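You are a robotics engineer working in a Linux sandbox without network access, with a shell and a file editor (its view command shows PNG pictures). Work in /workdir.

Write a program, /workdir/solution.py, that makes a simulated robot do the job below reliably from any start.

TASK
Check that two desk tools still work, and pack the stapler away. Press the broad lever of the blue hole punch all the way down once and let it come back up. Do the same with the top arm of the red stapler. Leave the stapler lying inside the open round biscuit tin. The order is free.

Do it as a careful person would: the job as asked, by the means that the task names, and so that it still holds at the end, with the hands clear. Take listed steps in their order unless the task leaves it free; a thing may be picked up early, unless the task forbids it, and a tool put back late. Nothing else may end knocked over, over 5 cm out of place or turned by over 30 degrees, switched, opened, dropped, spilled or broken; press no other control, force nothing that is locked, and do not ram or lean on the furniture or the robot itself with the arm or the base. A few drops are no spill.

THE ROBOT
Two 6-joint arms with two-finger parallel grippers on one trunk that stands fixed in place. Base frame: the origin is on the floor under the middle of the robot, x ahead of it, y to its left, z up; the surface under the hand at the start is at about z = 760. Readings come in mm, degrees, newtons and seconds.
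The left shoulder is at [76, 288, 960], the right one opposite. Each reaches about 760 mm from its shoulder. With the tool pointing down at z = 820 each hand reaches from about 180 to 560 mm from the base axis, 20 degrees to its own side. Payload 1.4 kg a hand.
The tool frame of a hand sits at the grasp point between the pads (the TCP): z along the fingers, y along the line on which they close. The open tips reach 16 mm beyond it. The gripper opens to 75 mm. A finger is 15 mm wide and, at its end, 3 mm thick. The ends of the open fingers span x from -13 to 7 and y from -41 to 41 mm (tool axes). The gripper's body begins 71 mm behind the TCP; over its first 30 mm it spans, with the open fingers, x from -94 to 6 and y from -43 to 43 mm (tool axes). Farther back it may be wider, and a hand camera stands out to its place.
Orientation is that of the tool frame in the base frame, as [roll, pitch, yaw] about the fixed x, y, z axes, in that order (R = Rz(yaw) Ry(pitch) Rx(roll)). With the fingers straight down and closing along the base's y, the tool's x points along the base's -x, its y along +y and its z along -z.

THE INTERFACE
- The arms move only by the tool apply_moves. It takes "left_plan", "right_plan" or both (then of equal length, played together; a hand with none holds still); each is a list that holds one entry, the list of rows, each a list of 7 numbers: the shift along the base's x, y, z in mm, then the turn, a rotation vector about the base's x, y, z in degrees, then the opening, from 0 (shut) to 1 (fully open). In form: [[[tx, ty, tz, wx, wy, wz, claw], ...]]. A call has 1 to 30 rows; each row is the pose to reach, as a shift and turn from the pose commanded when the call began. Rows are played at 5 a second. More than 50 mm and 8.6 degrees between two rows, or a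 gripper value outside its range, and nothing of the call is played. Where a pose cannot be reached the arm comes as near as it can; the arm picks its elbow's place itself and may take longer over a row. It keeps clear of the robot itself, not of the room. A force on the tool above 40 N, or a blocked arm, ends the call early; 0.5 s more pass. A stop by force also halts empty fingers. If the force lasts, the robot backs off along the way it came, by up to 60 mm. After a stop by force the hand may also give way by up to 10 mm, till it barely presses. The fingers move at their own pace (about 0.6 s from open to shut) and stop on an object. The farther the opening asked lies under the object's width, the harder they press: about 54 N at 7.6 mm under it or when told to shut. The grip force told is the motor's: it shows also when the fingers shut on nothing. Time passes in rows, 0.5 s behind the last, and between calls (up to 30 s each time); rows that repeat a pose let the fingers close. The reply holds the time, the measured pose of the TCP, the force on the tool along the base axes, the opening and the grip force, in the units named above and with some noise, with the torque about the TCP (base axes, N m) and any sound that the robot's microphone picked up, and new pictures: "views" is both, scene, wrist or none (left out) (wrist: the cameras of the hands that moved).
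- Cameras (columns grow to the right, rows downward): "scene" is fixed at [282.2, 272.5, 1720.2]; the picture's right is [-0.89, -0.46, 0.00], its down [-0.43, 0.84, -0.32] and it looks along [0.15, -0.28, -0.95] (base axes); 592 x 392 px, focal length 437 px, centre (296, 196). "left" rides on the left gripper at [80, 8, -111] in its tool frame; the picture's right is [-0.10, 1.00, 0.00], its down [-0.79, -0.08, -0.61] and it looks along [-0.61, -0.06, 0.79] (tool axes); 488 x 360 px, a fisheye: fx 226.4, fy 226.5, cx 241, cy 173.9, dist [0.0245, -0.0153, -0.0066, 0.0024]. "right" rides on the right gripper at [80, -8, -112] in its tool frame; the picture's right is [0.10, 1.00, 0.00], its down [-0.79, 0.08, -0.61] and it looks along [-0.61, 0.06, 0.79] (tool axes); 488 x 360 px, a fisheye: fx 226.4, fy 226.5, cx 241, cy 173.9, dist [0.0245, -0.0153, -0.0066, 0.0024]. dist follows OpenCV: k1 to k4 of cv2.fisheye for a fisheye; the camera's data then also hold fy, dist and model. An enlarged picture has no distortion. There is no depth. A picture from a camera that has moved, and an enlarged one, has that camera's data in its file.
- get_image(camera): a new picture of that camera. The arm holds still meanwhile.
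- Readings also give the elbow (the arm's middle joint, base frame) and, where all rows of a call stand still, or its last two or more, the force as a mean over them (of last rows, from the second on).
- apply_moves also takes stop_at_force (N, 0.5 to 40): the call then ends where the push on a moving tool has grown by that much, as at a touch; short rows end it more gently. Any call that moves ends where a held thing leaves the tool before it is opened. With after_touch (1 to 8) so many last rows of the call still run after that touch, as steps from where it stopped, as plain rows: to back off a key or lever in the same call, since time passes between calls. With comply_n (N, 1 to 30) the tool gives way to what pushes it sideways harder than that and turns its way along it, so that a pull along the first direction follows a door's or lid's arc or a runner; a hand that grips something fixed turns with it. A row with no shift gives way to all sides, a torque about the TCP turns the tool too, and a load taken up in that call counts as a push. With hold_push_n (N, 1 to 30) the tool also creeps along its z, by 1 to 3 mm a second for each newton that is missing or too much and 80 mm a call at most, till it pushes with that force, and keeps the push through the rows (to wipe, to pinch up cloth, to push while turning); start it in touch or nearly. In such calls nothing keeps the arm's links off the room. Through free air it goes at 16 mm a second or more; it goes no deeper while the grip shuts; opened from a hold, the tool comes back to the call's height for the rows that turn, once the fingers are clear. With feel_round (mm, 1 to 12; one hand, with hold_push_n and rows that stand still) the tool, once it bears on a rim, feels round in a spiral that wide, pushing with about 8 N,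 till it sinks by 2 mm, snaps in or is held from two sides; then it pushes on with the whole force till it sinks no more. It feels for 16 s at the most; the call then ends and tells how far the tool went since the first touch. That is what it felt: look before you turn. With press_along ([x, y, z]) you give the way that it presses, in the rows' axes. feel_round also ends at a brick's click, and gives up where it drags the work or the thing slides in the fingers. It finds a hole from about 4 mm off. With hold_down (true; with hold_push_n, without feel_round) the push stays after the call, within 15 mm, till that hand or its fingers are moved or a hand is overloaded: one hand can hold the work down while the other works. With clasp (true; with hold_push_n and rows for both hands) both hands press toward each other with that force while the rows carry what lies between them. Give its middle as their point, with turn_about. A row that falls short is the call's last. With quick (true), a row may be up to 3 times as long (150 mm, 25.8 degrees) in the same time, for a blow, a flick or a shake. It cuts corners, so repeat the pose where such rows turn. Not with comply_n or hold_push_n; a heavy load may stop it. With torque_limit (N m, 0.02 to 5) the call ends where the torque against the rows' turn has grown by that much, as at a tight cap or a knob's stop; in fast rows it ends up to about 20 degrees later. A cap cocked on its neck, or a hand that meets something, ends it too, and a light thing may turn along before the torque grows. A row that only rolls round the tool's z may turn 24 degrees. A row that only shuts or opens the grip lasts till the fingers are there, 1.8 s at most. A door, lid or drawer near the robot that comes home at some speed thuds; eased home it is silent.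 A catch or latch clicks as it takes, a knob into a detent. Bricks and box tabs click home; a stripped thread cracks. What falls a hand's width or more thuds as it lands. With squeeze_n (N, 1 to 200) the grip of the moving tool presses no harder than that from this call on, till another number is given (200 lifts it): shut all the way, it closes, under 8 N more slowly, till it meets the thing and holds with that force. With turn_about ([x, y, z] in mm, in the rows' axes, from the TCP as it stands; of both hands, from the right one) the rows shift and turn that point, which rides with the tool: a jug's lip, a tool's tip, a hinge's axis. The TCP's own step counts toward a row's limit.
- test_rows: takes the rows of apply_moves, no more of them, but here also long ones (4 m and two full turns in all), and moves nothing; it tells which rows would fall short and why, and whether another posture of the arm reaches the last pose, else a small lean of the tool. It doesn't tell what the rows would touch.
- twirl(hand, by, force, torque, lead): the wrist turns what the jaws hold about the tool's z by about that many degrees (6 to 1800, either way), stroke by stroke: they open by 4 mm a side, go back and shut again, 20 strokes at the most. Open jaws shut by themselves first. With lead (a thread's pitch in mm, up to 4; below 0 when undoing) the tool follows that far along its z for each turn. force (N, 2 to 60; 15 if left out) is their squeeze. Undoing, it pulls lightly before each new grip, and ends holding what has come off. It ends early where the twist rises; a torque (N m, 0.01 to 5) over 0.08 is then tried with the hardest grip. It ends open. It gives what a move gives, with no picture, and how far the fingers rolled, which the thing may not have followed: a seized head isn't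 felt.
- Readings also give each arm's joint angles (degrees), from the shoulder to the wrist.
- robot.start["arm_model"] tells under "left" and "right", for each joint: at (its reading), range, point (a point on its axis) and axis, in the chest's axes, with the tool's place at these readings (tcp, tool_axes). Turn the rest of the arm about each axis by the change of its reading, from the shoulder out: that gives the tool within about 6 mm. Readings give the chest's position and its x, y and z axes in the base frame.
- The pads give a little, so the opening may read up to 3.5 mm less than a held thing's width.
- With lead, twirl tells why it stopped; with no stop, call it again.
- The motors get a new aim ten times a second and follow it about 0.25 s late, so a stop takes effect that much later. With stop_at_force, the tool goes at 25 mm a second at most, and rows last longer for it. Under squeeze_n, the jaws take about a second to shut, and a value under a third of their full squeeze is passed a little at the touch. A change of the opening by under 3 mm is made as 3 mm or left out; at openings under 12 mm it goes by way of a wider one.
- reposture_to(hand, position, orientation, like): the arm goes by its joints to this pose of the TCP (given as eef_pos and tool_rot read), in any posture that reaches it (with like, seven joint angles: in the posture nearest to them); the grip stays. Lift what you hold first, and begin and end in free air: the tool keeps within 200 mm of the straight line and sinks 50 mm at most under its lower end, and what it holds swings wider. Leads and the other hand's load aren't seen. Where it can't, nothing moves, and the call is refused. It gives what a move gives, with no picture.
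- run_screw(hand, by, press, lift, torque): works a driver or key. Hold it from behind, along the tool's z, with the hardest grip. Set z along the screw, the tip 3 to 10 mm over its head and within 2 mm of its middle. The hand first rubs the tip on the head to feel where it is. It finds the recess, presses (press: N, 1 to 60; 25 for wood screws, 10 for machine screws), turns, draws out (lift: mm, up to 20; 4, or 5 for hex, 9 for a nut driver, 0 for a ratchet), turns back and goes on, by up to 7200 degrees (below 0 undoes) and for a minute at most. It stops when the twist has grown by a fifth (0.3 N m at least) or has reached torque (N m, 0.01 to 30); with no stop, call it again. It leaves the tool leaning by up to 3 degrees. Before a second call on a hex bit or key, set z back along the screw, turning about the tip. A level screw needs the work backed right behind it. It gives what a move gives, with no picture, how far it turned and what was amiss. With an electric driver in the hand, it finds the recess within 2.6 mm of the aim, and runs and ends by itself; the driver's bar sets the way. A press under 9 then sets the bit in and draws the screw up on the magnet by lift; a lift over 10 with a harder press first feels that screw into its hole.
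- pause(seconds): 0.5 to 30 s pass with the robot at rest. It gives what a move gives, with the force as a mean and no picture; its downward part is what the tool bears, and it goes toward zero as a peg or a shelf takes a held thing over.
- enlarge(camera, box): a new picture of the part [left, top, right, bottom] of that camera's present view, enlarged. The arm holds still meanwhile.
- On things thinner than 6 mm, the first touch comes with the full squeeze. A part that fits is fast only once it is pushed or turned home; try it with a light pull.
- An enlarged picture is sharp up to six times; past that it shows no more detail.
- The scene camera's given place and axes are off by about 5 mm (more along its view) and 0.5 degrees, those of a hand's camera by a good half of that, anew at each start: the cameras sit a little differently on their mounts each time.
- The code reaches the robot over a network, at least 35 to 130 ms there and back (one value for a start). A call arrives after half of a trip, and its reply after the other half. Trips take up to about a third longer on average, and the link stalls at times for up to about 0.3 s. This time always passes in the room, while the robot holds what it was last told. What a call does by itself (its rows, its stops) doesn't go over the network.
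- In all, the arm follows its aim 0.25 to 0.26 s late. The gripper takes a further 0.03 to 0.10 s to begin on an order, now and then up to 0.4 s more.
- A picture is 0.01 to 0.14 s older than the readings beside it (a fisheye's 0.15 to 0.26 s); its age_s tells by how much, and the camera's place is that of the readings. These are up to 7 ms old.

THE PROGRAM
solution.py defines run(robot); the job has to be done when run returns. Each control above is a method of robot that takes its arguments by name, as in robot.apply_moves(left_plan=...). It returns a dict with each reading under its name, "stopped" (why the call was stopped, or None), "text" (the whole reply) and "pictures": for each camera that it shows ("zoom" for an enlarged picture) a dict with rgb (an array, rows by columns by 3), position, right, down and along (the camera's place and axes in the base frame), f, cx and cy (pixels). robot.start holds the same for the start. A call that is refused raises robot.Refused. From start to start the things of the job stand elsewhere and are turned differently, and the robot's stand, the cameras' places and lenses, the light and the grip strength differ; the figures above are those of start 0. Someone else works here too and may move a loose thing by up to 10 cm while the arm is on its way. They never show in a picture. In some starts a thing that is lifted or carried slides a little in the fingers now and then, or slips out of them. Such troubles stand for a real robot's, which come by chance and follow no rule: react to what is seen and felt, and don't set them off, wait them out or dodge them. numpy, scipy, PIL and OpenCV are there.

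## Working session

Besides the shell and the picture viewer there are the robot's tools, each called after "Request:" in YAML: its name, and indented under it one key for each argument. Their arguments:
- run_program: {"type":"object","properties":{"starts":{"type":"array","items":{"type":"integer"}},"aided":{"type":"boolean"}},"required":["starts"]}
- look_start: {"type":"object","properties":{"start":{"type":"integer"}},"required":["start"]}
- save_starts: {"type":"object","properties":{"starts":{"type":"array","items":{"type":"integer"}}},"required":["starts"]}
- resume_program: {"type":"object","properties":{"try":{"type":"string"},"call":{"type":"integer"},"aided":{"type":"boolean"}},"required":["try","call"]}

Start 0 reads:
t: 0.0
left_eef_pos: [232.2, 142.9, 1034.4]
left_tool_rot: [-179.6, -0.1, 179.8]
left_force: [0.0, 0.4, -0.5]
left_wrist_torque: [0.03, 0.01, 0.03]
left_opening: 75.1
left_grip_force: 0.0
left_joint angles: [35.8, -0.1, 0.0, 92.3, 87.7, 89.6, 35.7]
left_elbow: [76.0, 289.1, 1223.9]
right_eef_pos: [398.9, -300.5, 884.6]
right_tool_rot: [179.7, 0.4, -180.0]
right_force: [0.4, 0.3, -0.4]
right_wrist_torque: [0.03, -0.01, -0.01]
right_opening: 75.1
right_grip_force: 0.0
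right_joint angles: [-0.2, 26.8, 0.0, 93.2, 59.6, 89.7, -0.2]
right_elbow: [199.1, -299.9, 1196.0]
chest position: [-0.0, 0.0, 960.1]
chest axes: [[1.0, 0.0, 0.0], [0.0, 1.0, 0.0], [0.0, 0.0, 1.0]]
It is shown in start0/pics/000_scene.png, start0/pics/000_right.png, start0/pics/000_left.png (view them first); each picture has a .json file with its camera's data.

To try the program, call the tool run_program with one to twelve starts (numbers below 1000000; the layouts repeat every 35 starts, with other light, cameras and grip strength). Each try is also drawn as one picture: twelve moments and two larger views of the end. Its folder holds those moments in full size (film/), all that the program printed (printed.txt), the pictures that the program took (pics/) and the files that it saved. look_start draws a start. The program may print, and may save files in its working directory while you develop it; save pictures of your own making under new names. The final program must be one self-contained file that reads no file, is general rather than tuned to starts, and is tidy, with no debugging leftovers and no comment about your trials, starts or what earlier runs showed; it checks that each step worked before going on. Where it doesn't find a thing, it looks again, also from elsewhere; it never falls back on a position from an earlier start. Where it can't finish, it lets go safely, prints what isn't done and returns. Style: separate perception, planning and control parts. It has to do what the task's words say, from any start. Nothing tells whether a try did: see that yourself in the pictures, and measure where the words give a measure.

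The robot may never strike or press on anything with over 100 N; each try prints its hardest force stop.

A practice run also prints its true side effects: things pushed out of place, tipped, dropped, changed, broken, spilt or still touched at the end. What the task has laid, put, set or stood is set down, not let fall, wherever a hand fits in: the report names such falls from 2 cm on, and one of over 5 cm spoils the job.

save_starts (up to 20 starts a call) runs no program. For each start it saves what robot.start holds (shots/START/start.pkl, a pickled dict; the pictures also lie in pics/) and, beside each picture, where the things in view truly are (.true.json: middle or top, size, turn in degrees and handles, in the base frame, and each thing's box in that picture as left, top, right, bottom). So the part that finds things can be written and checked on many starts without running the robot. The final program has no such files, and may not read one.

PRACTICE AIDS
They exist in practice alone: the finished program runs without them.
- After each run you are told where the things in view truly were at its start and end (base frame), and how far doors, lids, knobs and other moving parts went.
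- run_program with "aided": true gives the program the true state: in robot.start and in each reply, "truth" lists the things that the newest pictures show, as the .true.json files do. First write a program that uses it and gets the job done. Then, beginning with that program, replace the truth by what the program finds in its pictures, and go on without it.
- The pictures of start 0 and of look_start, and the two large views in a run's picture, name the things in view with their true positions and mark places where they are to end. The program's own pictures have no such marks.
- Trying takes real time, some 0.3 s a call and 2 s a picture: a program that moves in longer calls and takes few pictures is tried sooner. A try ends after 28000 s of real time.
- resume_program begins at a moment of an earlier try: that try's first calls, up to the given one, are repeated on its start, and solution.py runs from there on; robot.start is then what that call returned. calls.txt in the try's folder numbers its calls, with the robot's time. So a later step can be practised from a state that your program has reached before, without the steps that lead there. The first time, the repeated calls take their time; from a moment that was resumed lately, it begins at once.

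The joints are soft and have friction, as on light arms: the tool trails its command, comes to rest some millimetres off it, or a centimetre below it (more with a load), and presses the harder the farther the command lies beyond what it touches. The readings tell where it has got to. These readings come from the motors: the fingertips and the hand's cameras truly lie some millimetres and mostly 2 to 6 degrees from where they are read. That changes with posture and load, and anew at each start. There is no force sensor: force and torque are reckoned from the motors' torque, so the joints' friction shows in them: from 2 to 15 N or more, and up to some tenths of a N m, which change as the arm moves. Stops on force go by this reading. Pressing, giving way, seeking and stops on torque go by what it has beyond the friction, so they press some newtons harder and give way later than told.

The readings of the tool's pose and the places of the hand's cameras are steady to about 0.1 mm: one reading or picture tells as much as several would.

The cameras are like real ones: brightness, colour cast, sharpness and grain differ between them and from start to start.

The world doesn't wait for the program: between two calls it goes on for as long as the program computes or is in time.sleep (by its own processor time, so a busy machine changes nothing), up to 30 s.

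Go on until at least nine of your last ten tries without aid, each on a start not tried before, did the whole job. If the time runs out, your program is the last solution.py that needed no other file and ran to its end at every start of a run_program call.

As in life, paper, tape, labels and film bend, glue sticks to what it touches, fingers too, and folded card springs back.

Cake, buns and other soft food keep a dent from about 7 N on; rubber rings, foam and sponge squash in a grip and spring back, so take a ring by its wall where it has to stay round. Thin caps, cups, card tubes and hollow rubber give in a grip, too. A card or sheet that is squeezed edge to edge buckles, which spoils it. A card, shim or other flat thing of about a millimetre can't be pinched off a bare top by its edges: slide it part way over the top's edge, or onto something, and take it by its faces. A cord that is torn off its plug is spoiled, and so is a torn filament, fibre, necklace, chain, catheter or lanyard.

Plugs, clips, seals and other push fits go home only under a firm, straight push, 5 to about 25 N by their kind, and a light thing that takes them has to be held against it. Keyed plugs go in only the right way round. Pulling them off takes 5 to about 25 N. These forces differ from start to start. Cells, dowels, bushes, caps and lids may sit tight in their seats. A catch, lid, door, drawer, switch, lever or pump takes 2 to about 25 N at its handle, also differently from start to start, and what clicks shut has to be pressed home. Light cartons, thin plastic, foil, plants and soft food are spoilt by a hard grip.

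```bash
cd /workdir; ls -laR . | head -50; cat start0/pics/*.json; nproc; python3 -c "import cv2, scipy, numpy; print(cv2.__version__, scipy.__version__, numpy.__version__)"; pip list 2>/dev/null
```

```text
.:
total 16
drwxr-xr-x  4 agent agent 4096 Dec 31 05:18 .
drwxr-xr-x 22 root  root  4096 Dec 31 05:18 ..
drwxr-xr-x  2 agent agent 4096 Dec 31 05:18 pics
drwxr-xr-x  3 agent agent 4096 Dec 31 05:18 start0

./pics:
total 8
drwxr-xr-x 2 agent agent 4096 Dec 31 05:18 .
drwxr-xr-x 4 agent agent 4096 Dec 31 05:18 ..

./start0:
total 12
drwxr-xr-x 3 agent agent 4096 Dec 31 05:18 .
drwxr-xr-x 4 agent agent 4096 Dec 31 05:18 ..
drwxr-xr-x 2 agent agent 4096 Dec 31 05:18 pics

./start0/pics:
total 884
drwxr-xr-x 2 agent agent   4096 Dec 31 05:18 .
drwxr-xr-x 3 agent agent   4096 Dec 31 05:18 ..
-rw-r--r-- 1 agent agent    274 Jan  1  1970 000_left.json
-rw-r--r-- 1 agent agent 236441 Jan  1  1970 000_left.png
-rw-r--r-- 1 agent agent    271 Jan  1  1970 000_right.json
-rw-r--r-- 1 agent agent 246286 Jan  1  1970 000_right.png
-rw-r--r-- 1 agent agent    196 Jan  1  1970 000_scene.json
-rw-r--r-- 1 agent agent 395662 Jan  1  1970 000_scene.png
{"position": [152.5, 151.5, 1146.5], "right": [0.1001, 0.9949, -0.007], "down": [0.7877, -0.0749, 0.6115], "along": [0.6079, -0.0667, -0.7912], "f": 226.4, "cx": 241.0, "cy": 173.9, "fy": 226.5, "dist": [0.0245, -0.0153, -0.0066, 0.0024], "model": "fisheye", "age_s": 0.165}{"position": [317.0, -308.6, 995.9], "right": [-0.0973, 0.9952, 0.004], "down": [0.7823, 0.074, 0.6185], "along": [0.6153, 0.0634, -0.7858], "f": 226.4, "cx": 241.0, "cy": 173.9, "fy": 226.5, "dist": [0.0245, -0.0153, -0.0066, 0.0024], "model": "fisheye", "age_s": 0.244}{"position": [282.2, 272.5, 1720.2], "right": [-0.8887, -0.4585, 0.0], "down": [-0.4344, 0.842, -0.3198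], "along": [0.1466, -0.2842, -0.9475], "f": 437.1, "cx": 296.0, "cy": 196.0, "age_s": 0.033}2
4.12.0 1.16.1 2.3.5
```

View /workdir/start0/pics/000_scene.png

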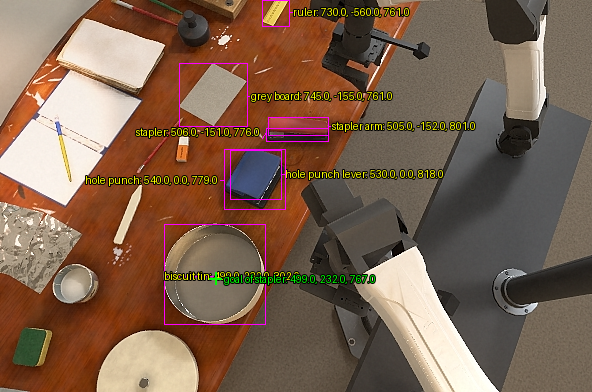

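View /workdir/start0/pics/000_right.png

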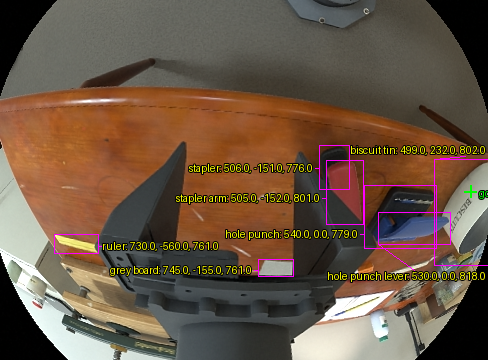

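View /workdir/start0/pics/000_left.png

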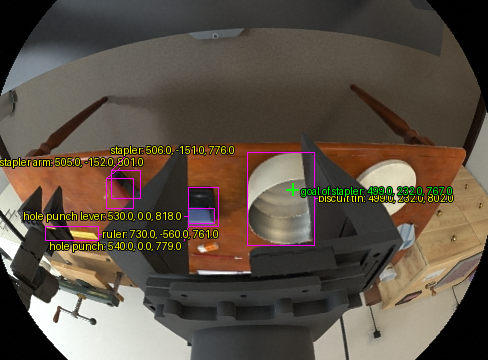

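Request:
save_starts:
  starts: [0,1,2,3,4,5,6,7,8,9,10,11,12,13,14,15,16,17,18,19]

```text
shots/0: start.pkl, pics/000_scene.true.json, pics/000_right.true.json, pics/000_left.true.json
shots/1: start.pkl, pics/000_scene.true.json, pics/000_right.true.json, pics/000_left.true.json
shots/2: start.pkl, pics/000_scene.true.json, pics/000_right.true.json, pics/000_left.true.json
shots/3: start.pkl, pics/000_scene.true.json, pics/000_right.true.json, pics/000_left.true.json
shots/4: start.pkl, pics/000_scene.true.json, pics/000_right.true.json, pics/000_left.true.json
shots/5: start.pkl, pics/000_scene.true.json, pics/000_right.true.json, pics/000_left.true.json
shots/6: start.pkl, pics/000_scene.true.json, pics/000_right.true.json, pics/000_left.true.json
shots/7: start.pkl, pics/000_scene.true.json, pics/000_right.true.json, pics/000_left.true.json
shots/8: start.pkl, pics/000_scene.true.json, pics/000_right.true.json, pics/000_left.true.json
shots/9: start.pkl, pics/000_scene.true.json, pics/000_right.true.json, pics/000_left.true.json
shots/10: start.pkl, pics/000_scene.true.json, pics/000_right.true.json, pics/000_left.true.json
shots/11: start.pkl, pics/000_scene.true.json, pics/000_right.true.json, pics/000_left.true.json
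shots/12: start.pkl, pics/000_scene.true.json, pics/000_right.true.json, pics/000_left.true.json
shots/13: start.pkl, pics/000_scene.true.json, pics/000_right.true.json, pics/000_left.true.json
shots/14: start.pkl, pics/000_scene.true.json, pics/000_right.true.json, pics/000_left.true.json
shots/15: start.pkl, pics/000_scene.true.json, pics/000_right.true.json, pics/000_left.true.json
shots/16: start.pkl, pics/000_scene.true.json, pics/000_right.true.json, pics/000_left.true.json
shots/17: start.pkl, pics/000_scene.true.json, pics/000_right.true.json, pics/000_left.true.json
shots/18: start.pkl, pics/000_scene.true.json, pics/000_right.true.json, pics/000_left.true.json
shots/19: start.pkl, pics/000_scene.true.json, pics/000_right.true.json, pics/000_left.true.json
```

```bash
cd /workdir; ls -R shots/0; cat shots/0/pics/000_scene.true.json; echo; python3 -c "
import pickle
s=pickle.load(open('shots/0/start.pkl','rb'))
for k,v in s.items():
    if k=='pictures':
        for c,p in v.items():
            print(c,{a:(b if a!='rgb' else b.shape) for a,b in p.items()})
    else: print(k,':',v)
"
```

```text
shots/0:
pics
start.pkl

shots/0/pics:
000_left.json
000_left.png
000_left.true.json
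000_right.json
000_right.png
000_right.true.json
000_scene.json
000_scene.png
000_scene.true.json
{"time_s": 0.0, "things": [{"name": "hole punch lever", "centre": [530.0, 0.0, 818.0], "handles": [[503.0, 0.0, 832.0]], "moves": "turns", "axis": [0.0, -1.0, 0.0], "pivot": [569.0, 0.0, 794.0], "now": -0.0, "shut_open": [0.0, 16.0], "box": [230, 150, 281, 199]}, {"name": "stapler arm", "centre": [505.0, -152.0, 801.0], "handles": [[542.0, -133.0, 816.0]], "moves": "turns", "axis": [-0.45, 0.89, 0.0], "pivot": [453.0, -178.0, 784.0], "now": -0.0, "shut_open": [0.0, 9.0], "box": [268, 117, 328, 135]}, {"name": "stapler", "centre": [506.0, -151.0, 776.0], "size": [150.0, 38.0, 32.0], "yaw": -153.0, "tilt": 0, "foot_top_z": [760.0, 792.0], "box": [266, 128, 328, 141]}, {"name": "biscuit tin", "centre": [499.0, 232.0, 802.0], "size": [196.0, 196.0, 85.0], "yaw": 10.0, "tilt": 0, "foot_top_z": [760.0, 845.0], "box": [164, 224, 265, 324]}, {"name": "hole punch", "centre": [540.0, 0.0, 779.0], "size": [115.0, 105.0, 38.0], "yaw": -90.0, "tilt": 0, "foot_top_z": [760.0, 798.0], "box": [224, 149, 285, 209]}, {"name": "grey board", "centre": [745.0, -155.0, 761.0], "size": [105.0, 148.0, 2.0], "yaw": -4.0, "tilt": 0, "foot_top_z": [760.0, 762.0], "box": [179, 63, 247, 126]}, {"name": "ruler", "centre": [730.0, -560.0, 761.0], "size": [312.0, 34.0, 3.0], "yaw": -88.0, "tilt": 0, "foot_top_z": [760.0, 763.0], "box": [262, 0, 289, 26]}]}
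stopped : None
text : t: 0.0
left_eef_pos: [232.2, 142.9, 1034.4]
left_tool_rot: [-179.6, -0.1, 179.8]
left_force: [0.0, 0.4, -0.5]
left_wrist_torque: [0.03, 0.01, 0.03]
left_opening: 75.1
left_grip_force: 0.0
left_joint angles: [35.8, -0.1, 0.0, 92.3, 87.7, 89.6, 35.7]
left_elbow: [76.0, 289.1, 1223.9]
right_eef_pos: [398.9, -300.5, 884.6]
right_tool_rot: [179.7, 0.4, -180.0]
right_force: [0.4, 0.3, -0.4]
right_wrist_torque: [0.03, -0.01, -0.01]
right_opening: 75.1
right_grip_force: 0.0
right_joint angles: [-0.2, 26.8, 0.0, 93.2, 59.6, 89.7, -0.2]
right_elbow: [199.1, -299.9, 1196.0]
chest position: [-0.0, 0.0, 960.1]
chest axes: [[1.0, 0.0, 0.0], [0.0, 1.0, 0.0], [0.0, 0.0, 1.0]]
t : 0.0
left_eef_pos : [232.2, 142.9, 1034.4]
left_tool_rot : [-179.6, -0.1, 179.8]
left_force : [0.0, 0.4, -0.5]
left_wrist_torque : [0.03, 0.01, 0.03]
left_opening : 75.1
left_grip_force : 0.0
left_joint angles : [35.8, -0.1, 0.0, 92.3, 87.7, 89.6, 35.7]
left_elbow : [76.0, 289.1, 1223.9]
right_eef_pos : [398.9, -300.5, 884.6]
right_tool_rot : [179.7, 0.4, -180.0]
right_force : [0.4, 0.3, -0.4]
right_wrist_torque : [0.03, -0.01, -0.01]
right_opening : 75.1
right_grip_force : 0.0
right_joint angles : [-0.2, 26.8, 0.0, 93.2, 59.6, 89.7, -0.2]
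right_elbow : [199.1, -299.9, 1196.0]
chest position : [-0.0, 0.0, 960.1]
chest axes : [[1.0, 0.0, 0.0], [0.0, 1.0, 0.0], [0.0, 0.0, 1.0]]
scene {'position': array([ 282.2,  272.5, 1720.2]), 'right': array([-0.8887, -0.4585,  0.    ]), 'down': array([-0.4344,  0.842 , -0.3198]), 'along': array([ 0.1466, -0.2842, -0.9475]), 'f': 437.1, 'cx': 296.0, 'cy': 196.0, 'age_s': 0.033, 'rgb': (392, 592, 3)}
right {'position': array([ 317. , -308.6,  995.9]), 'right': array([-0.0973,  0.9952,  0.004 ]), 'down': array([0.7823, 0.074 , 0.6185]), 'along': array([ 0.6153,  0.0634, -0.7858]), 'f': 226.4, 'cx': 241.0, 'cy': 173.9, 'fy': 226.5, 'dist': array([ 0.0245, -0.0153, -0.0066,  0.0024]), 'model': 'fisheye', 'age_s': 0.244, 'rgb': (360, 488, 3)}
left {'position': array([ 152.5,  151.5, 1146.5]), 'right': array([ 0.1001,  0.9949, -0.007 ]), 'down': array([ 0.7877, -0.0749,  0.6115]), 'along': array([ 0.6079, -0.0667, -0.7912]), 'f': 226.4, 'cx': 241.0, 'cy': 173.9, 'fy': 226.5, 'dist': array([ 0.0245, -0.0153, -0.0066,  0.0024]), 'model': 'fisheye', 'age_s': 0.165, 'rgb': (360, 488, 3)}
arm_model : {'left': {'at': [35.82, -0.13, 0.0, 92.33, 87.65, 89.62, 35.66], 'range': [[-148.0, 173.0], [-88.0, 118.0], [0.0, 0.0], [2.0, 175.0], [-88.0, 88.0], [2.0, 178.0], [-118.0, 118.0]], 'point': [[60.0, 300.0, -40.9], [76.2, 288.3, 0.0], [76.2, 288.3, 0.0], [75.7, 288.6, 264.0], [276.1, 144.0, 314.5], [308.3, 120.8, 240.6], [276.2, 143.7, 205.2]], 'axis': [[0.0, 0.0, -1.0], [0.5853, 0.8108, 0.0], [0.0, 0.0, 0.0], [0.5853, 0.8108, 0.0], [0.5853, 0.8108, 0.0], [0.8108, -0.5853, 0.0025], [0.0018, 0.0068, 1.0]], 'slides': [False, False, False, False, False, False, False], 'tcp': [232.0, 142.9, 74.3], 'tool_axes': [[-1.0, 0.0028, 0.0018], [0.0028, 1.0, -0.0068], [-0.0018, -0.0068, -1.0]]}, 'right':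 {'at': [-0.2, 26.76, 0.0, 93.22, 59.6, 89.74, -0.19], 'range': [[-148.0, 173.0], [-88.0, 118.0], [0.0, 0.0], [2.0, 175.0], [-88.0, 88.0], [2.0, 178.0], [-118.0, 118.0]], 'point': [[60.0, -300.0, -40.9], [80.0, -300.0, 0.0], [80.0, -300.0, 0.0], [198.9, -300.5, 235.7], [441.1, -301.3, 165.3], [481.1, -301.5, 91.6], [441.9, -301.2, 56.0]], 'axis': [[0.0, 0.0, 1.0], [0.0036, 1.0, 0.0], [0.0, 0.0, 0.0], [0.0036, 1.0, 0.0], [0.0036, 1.0, 0.0], [-1.0, 0.0036, -0.0073], [0.0073, 0.0046, -1.0]], 'slides': [False, False, False, False, False, False, False], 'tcp': [398.8, -300.6, -75.3], 'tool_axes': [[-1.0, 0.0002, -0.0073], [0.0002, 1.0, 0.0046], [0.0073, 0.0046, -1.0]]}}
```

```bash
cd /workdir; mkdir -p dev; cat > dev/mont.py <<'E'
import sys, cv2, numpy as np
def mont(files, cols, out, scale=1.0):
    ims=[cv2.imread(f) if isinstance(f,str) else f for f in files]
    h=max(i.shape[0] for i in ims); w=max(i.shape[1] for i in ims)
    rows=(len(ims)+cols-1)//cols
    M=np.zeros((rows*h,cols*w,3),np.uint8)
    for k,i in enumerate(ims):
        M[k//cols*h:k//cols*h+i.shape[0],k%cols*w:k%cols*w+i.shape[1]]=i
    if scale!=1: M=cv2.resize(M,None,fx=scale,fy=scale,interpolation=cv2.INTER_AREA if scale<1 else cv2.INTER_CUBIC)
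    cv2.imwrite(out,M)
if __name__=='__main__':
    mont(sys.argv[4:],int(sys.argv[2]),sys.argv[1],float(sys.argv[3]))
E
python3 dev/mont.py dev/m1.png 3 1 shots/{0,1,2,3,4,5,6,7,8}/pics/000_scene.png; python3 dev/mont.py dev/m2.png 3 1 shots/{9,10,11,12,13,14,15,16,17,18,19}/pics/000_scene.png
```

```text
(no output)
```

View /workdir/dev/m1.png

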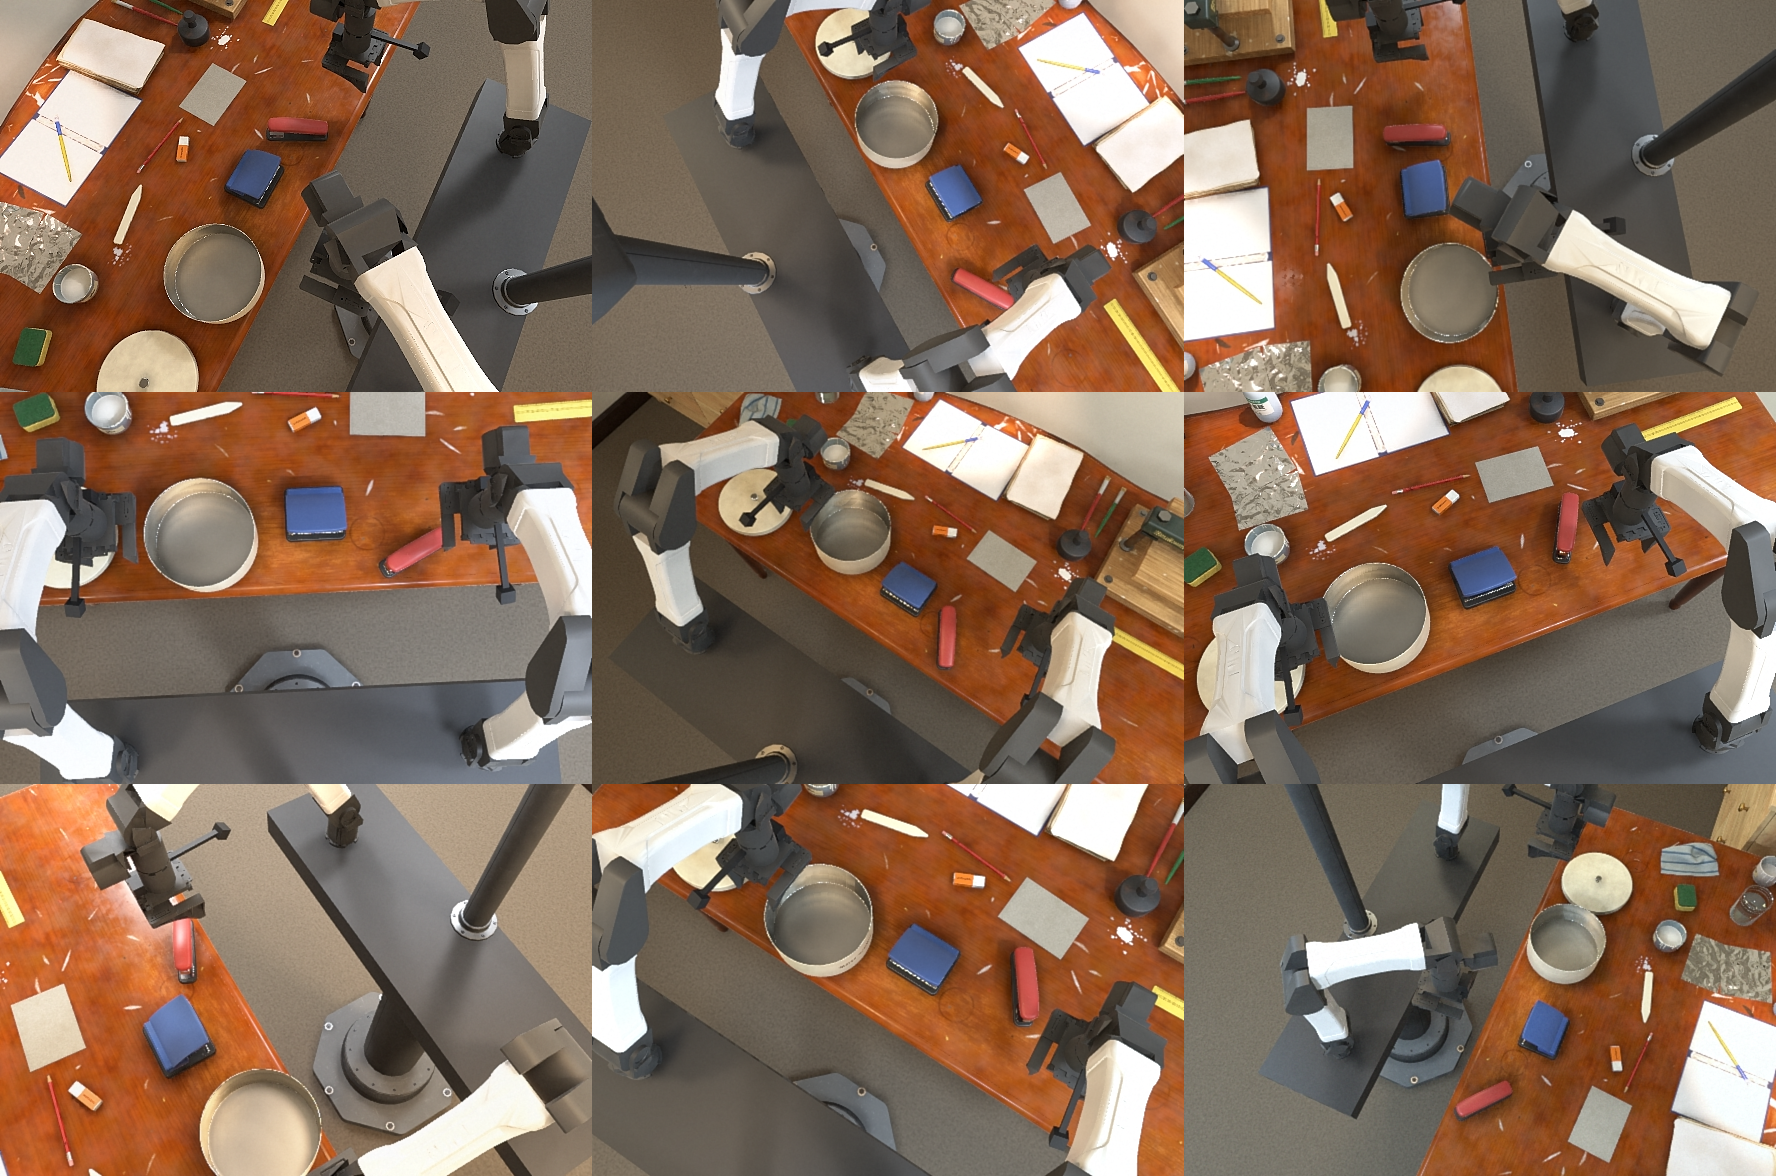

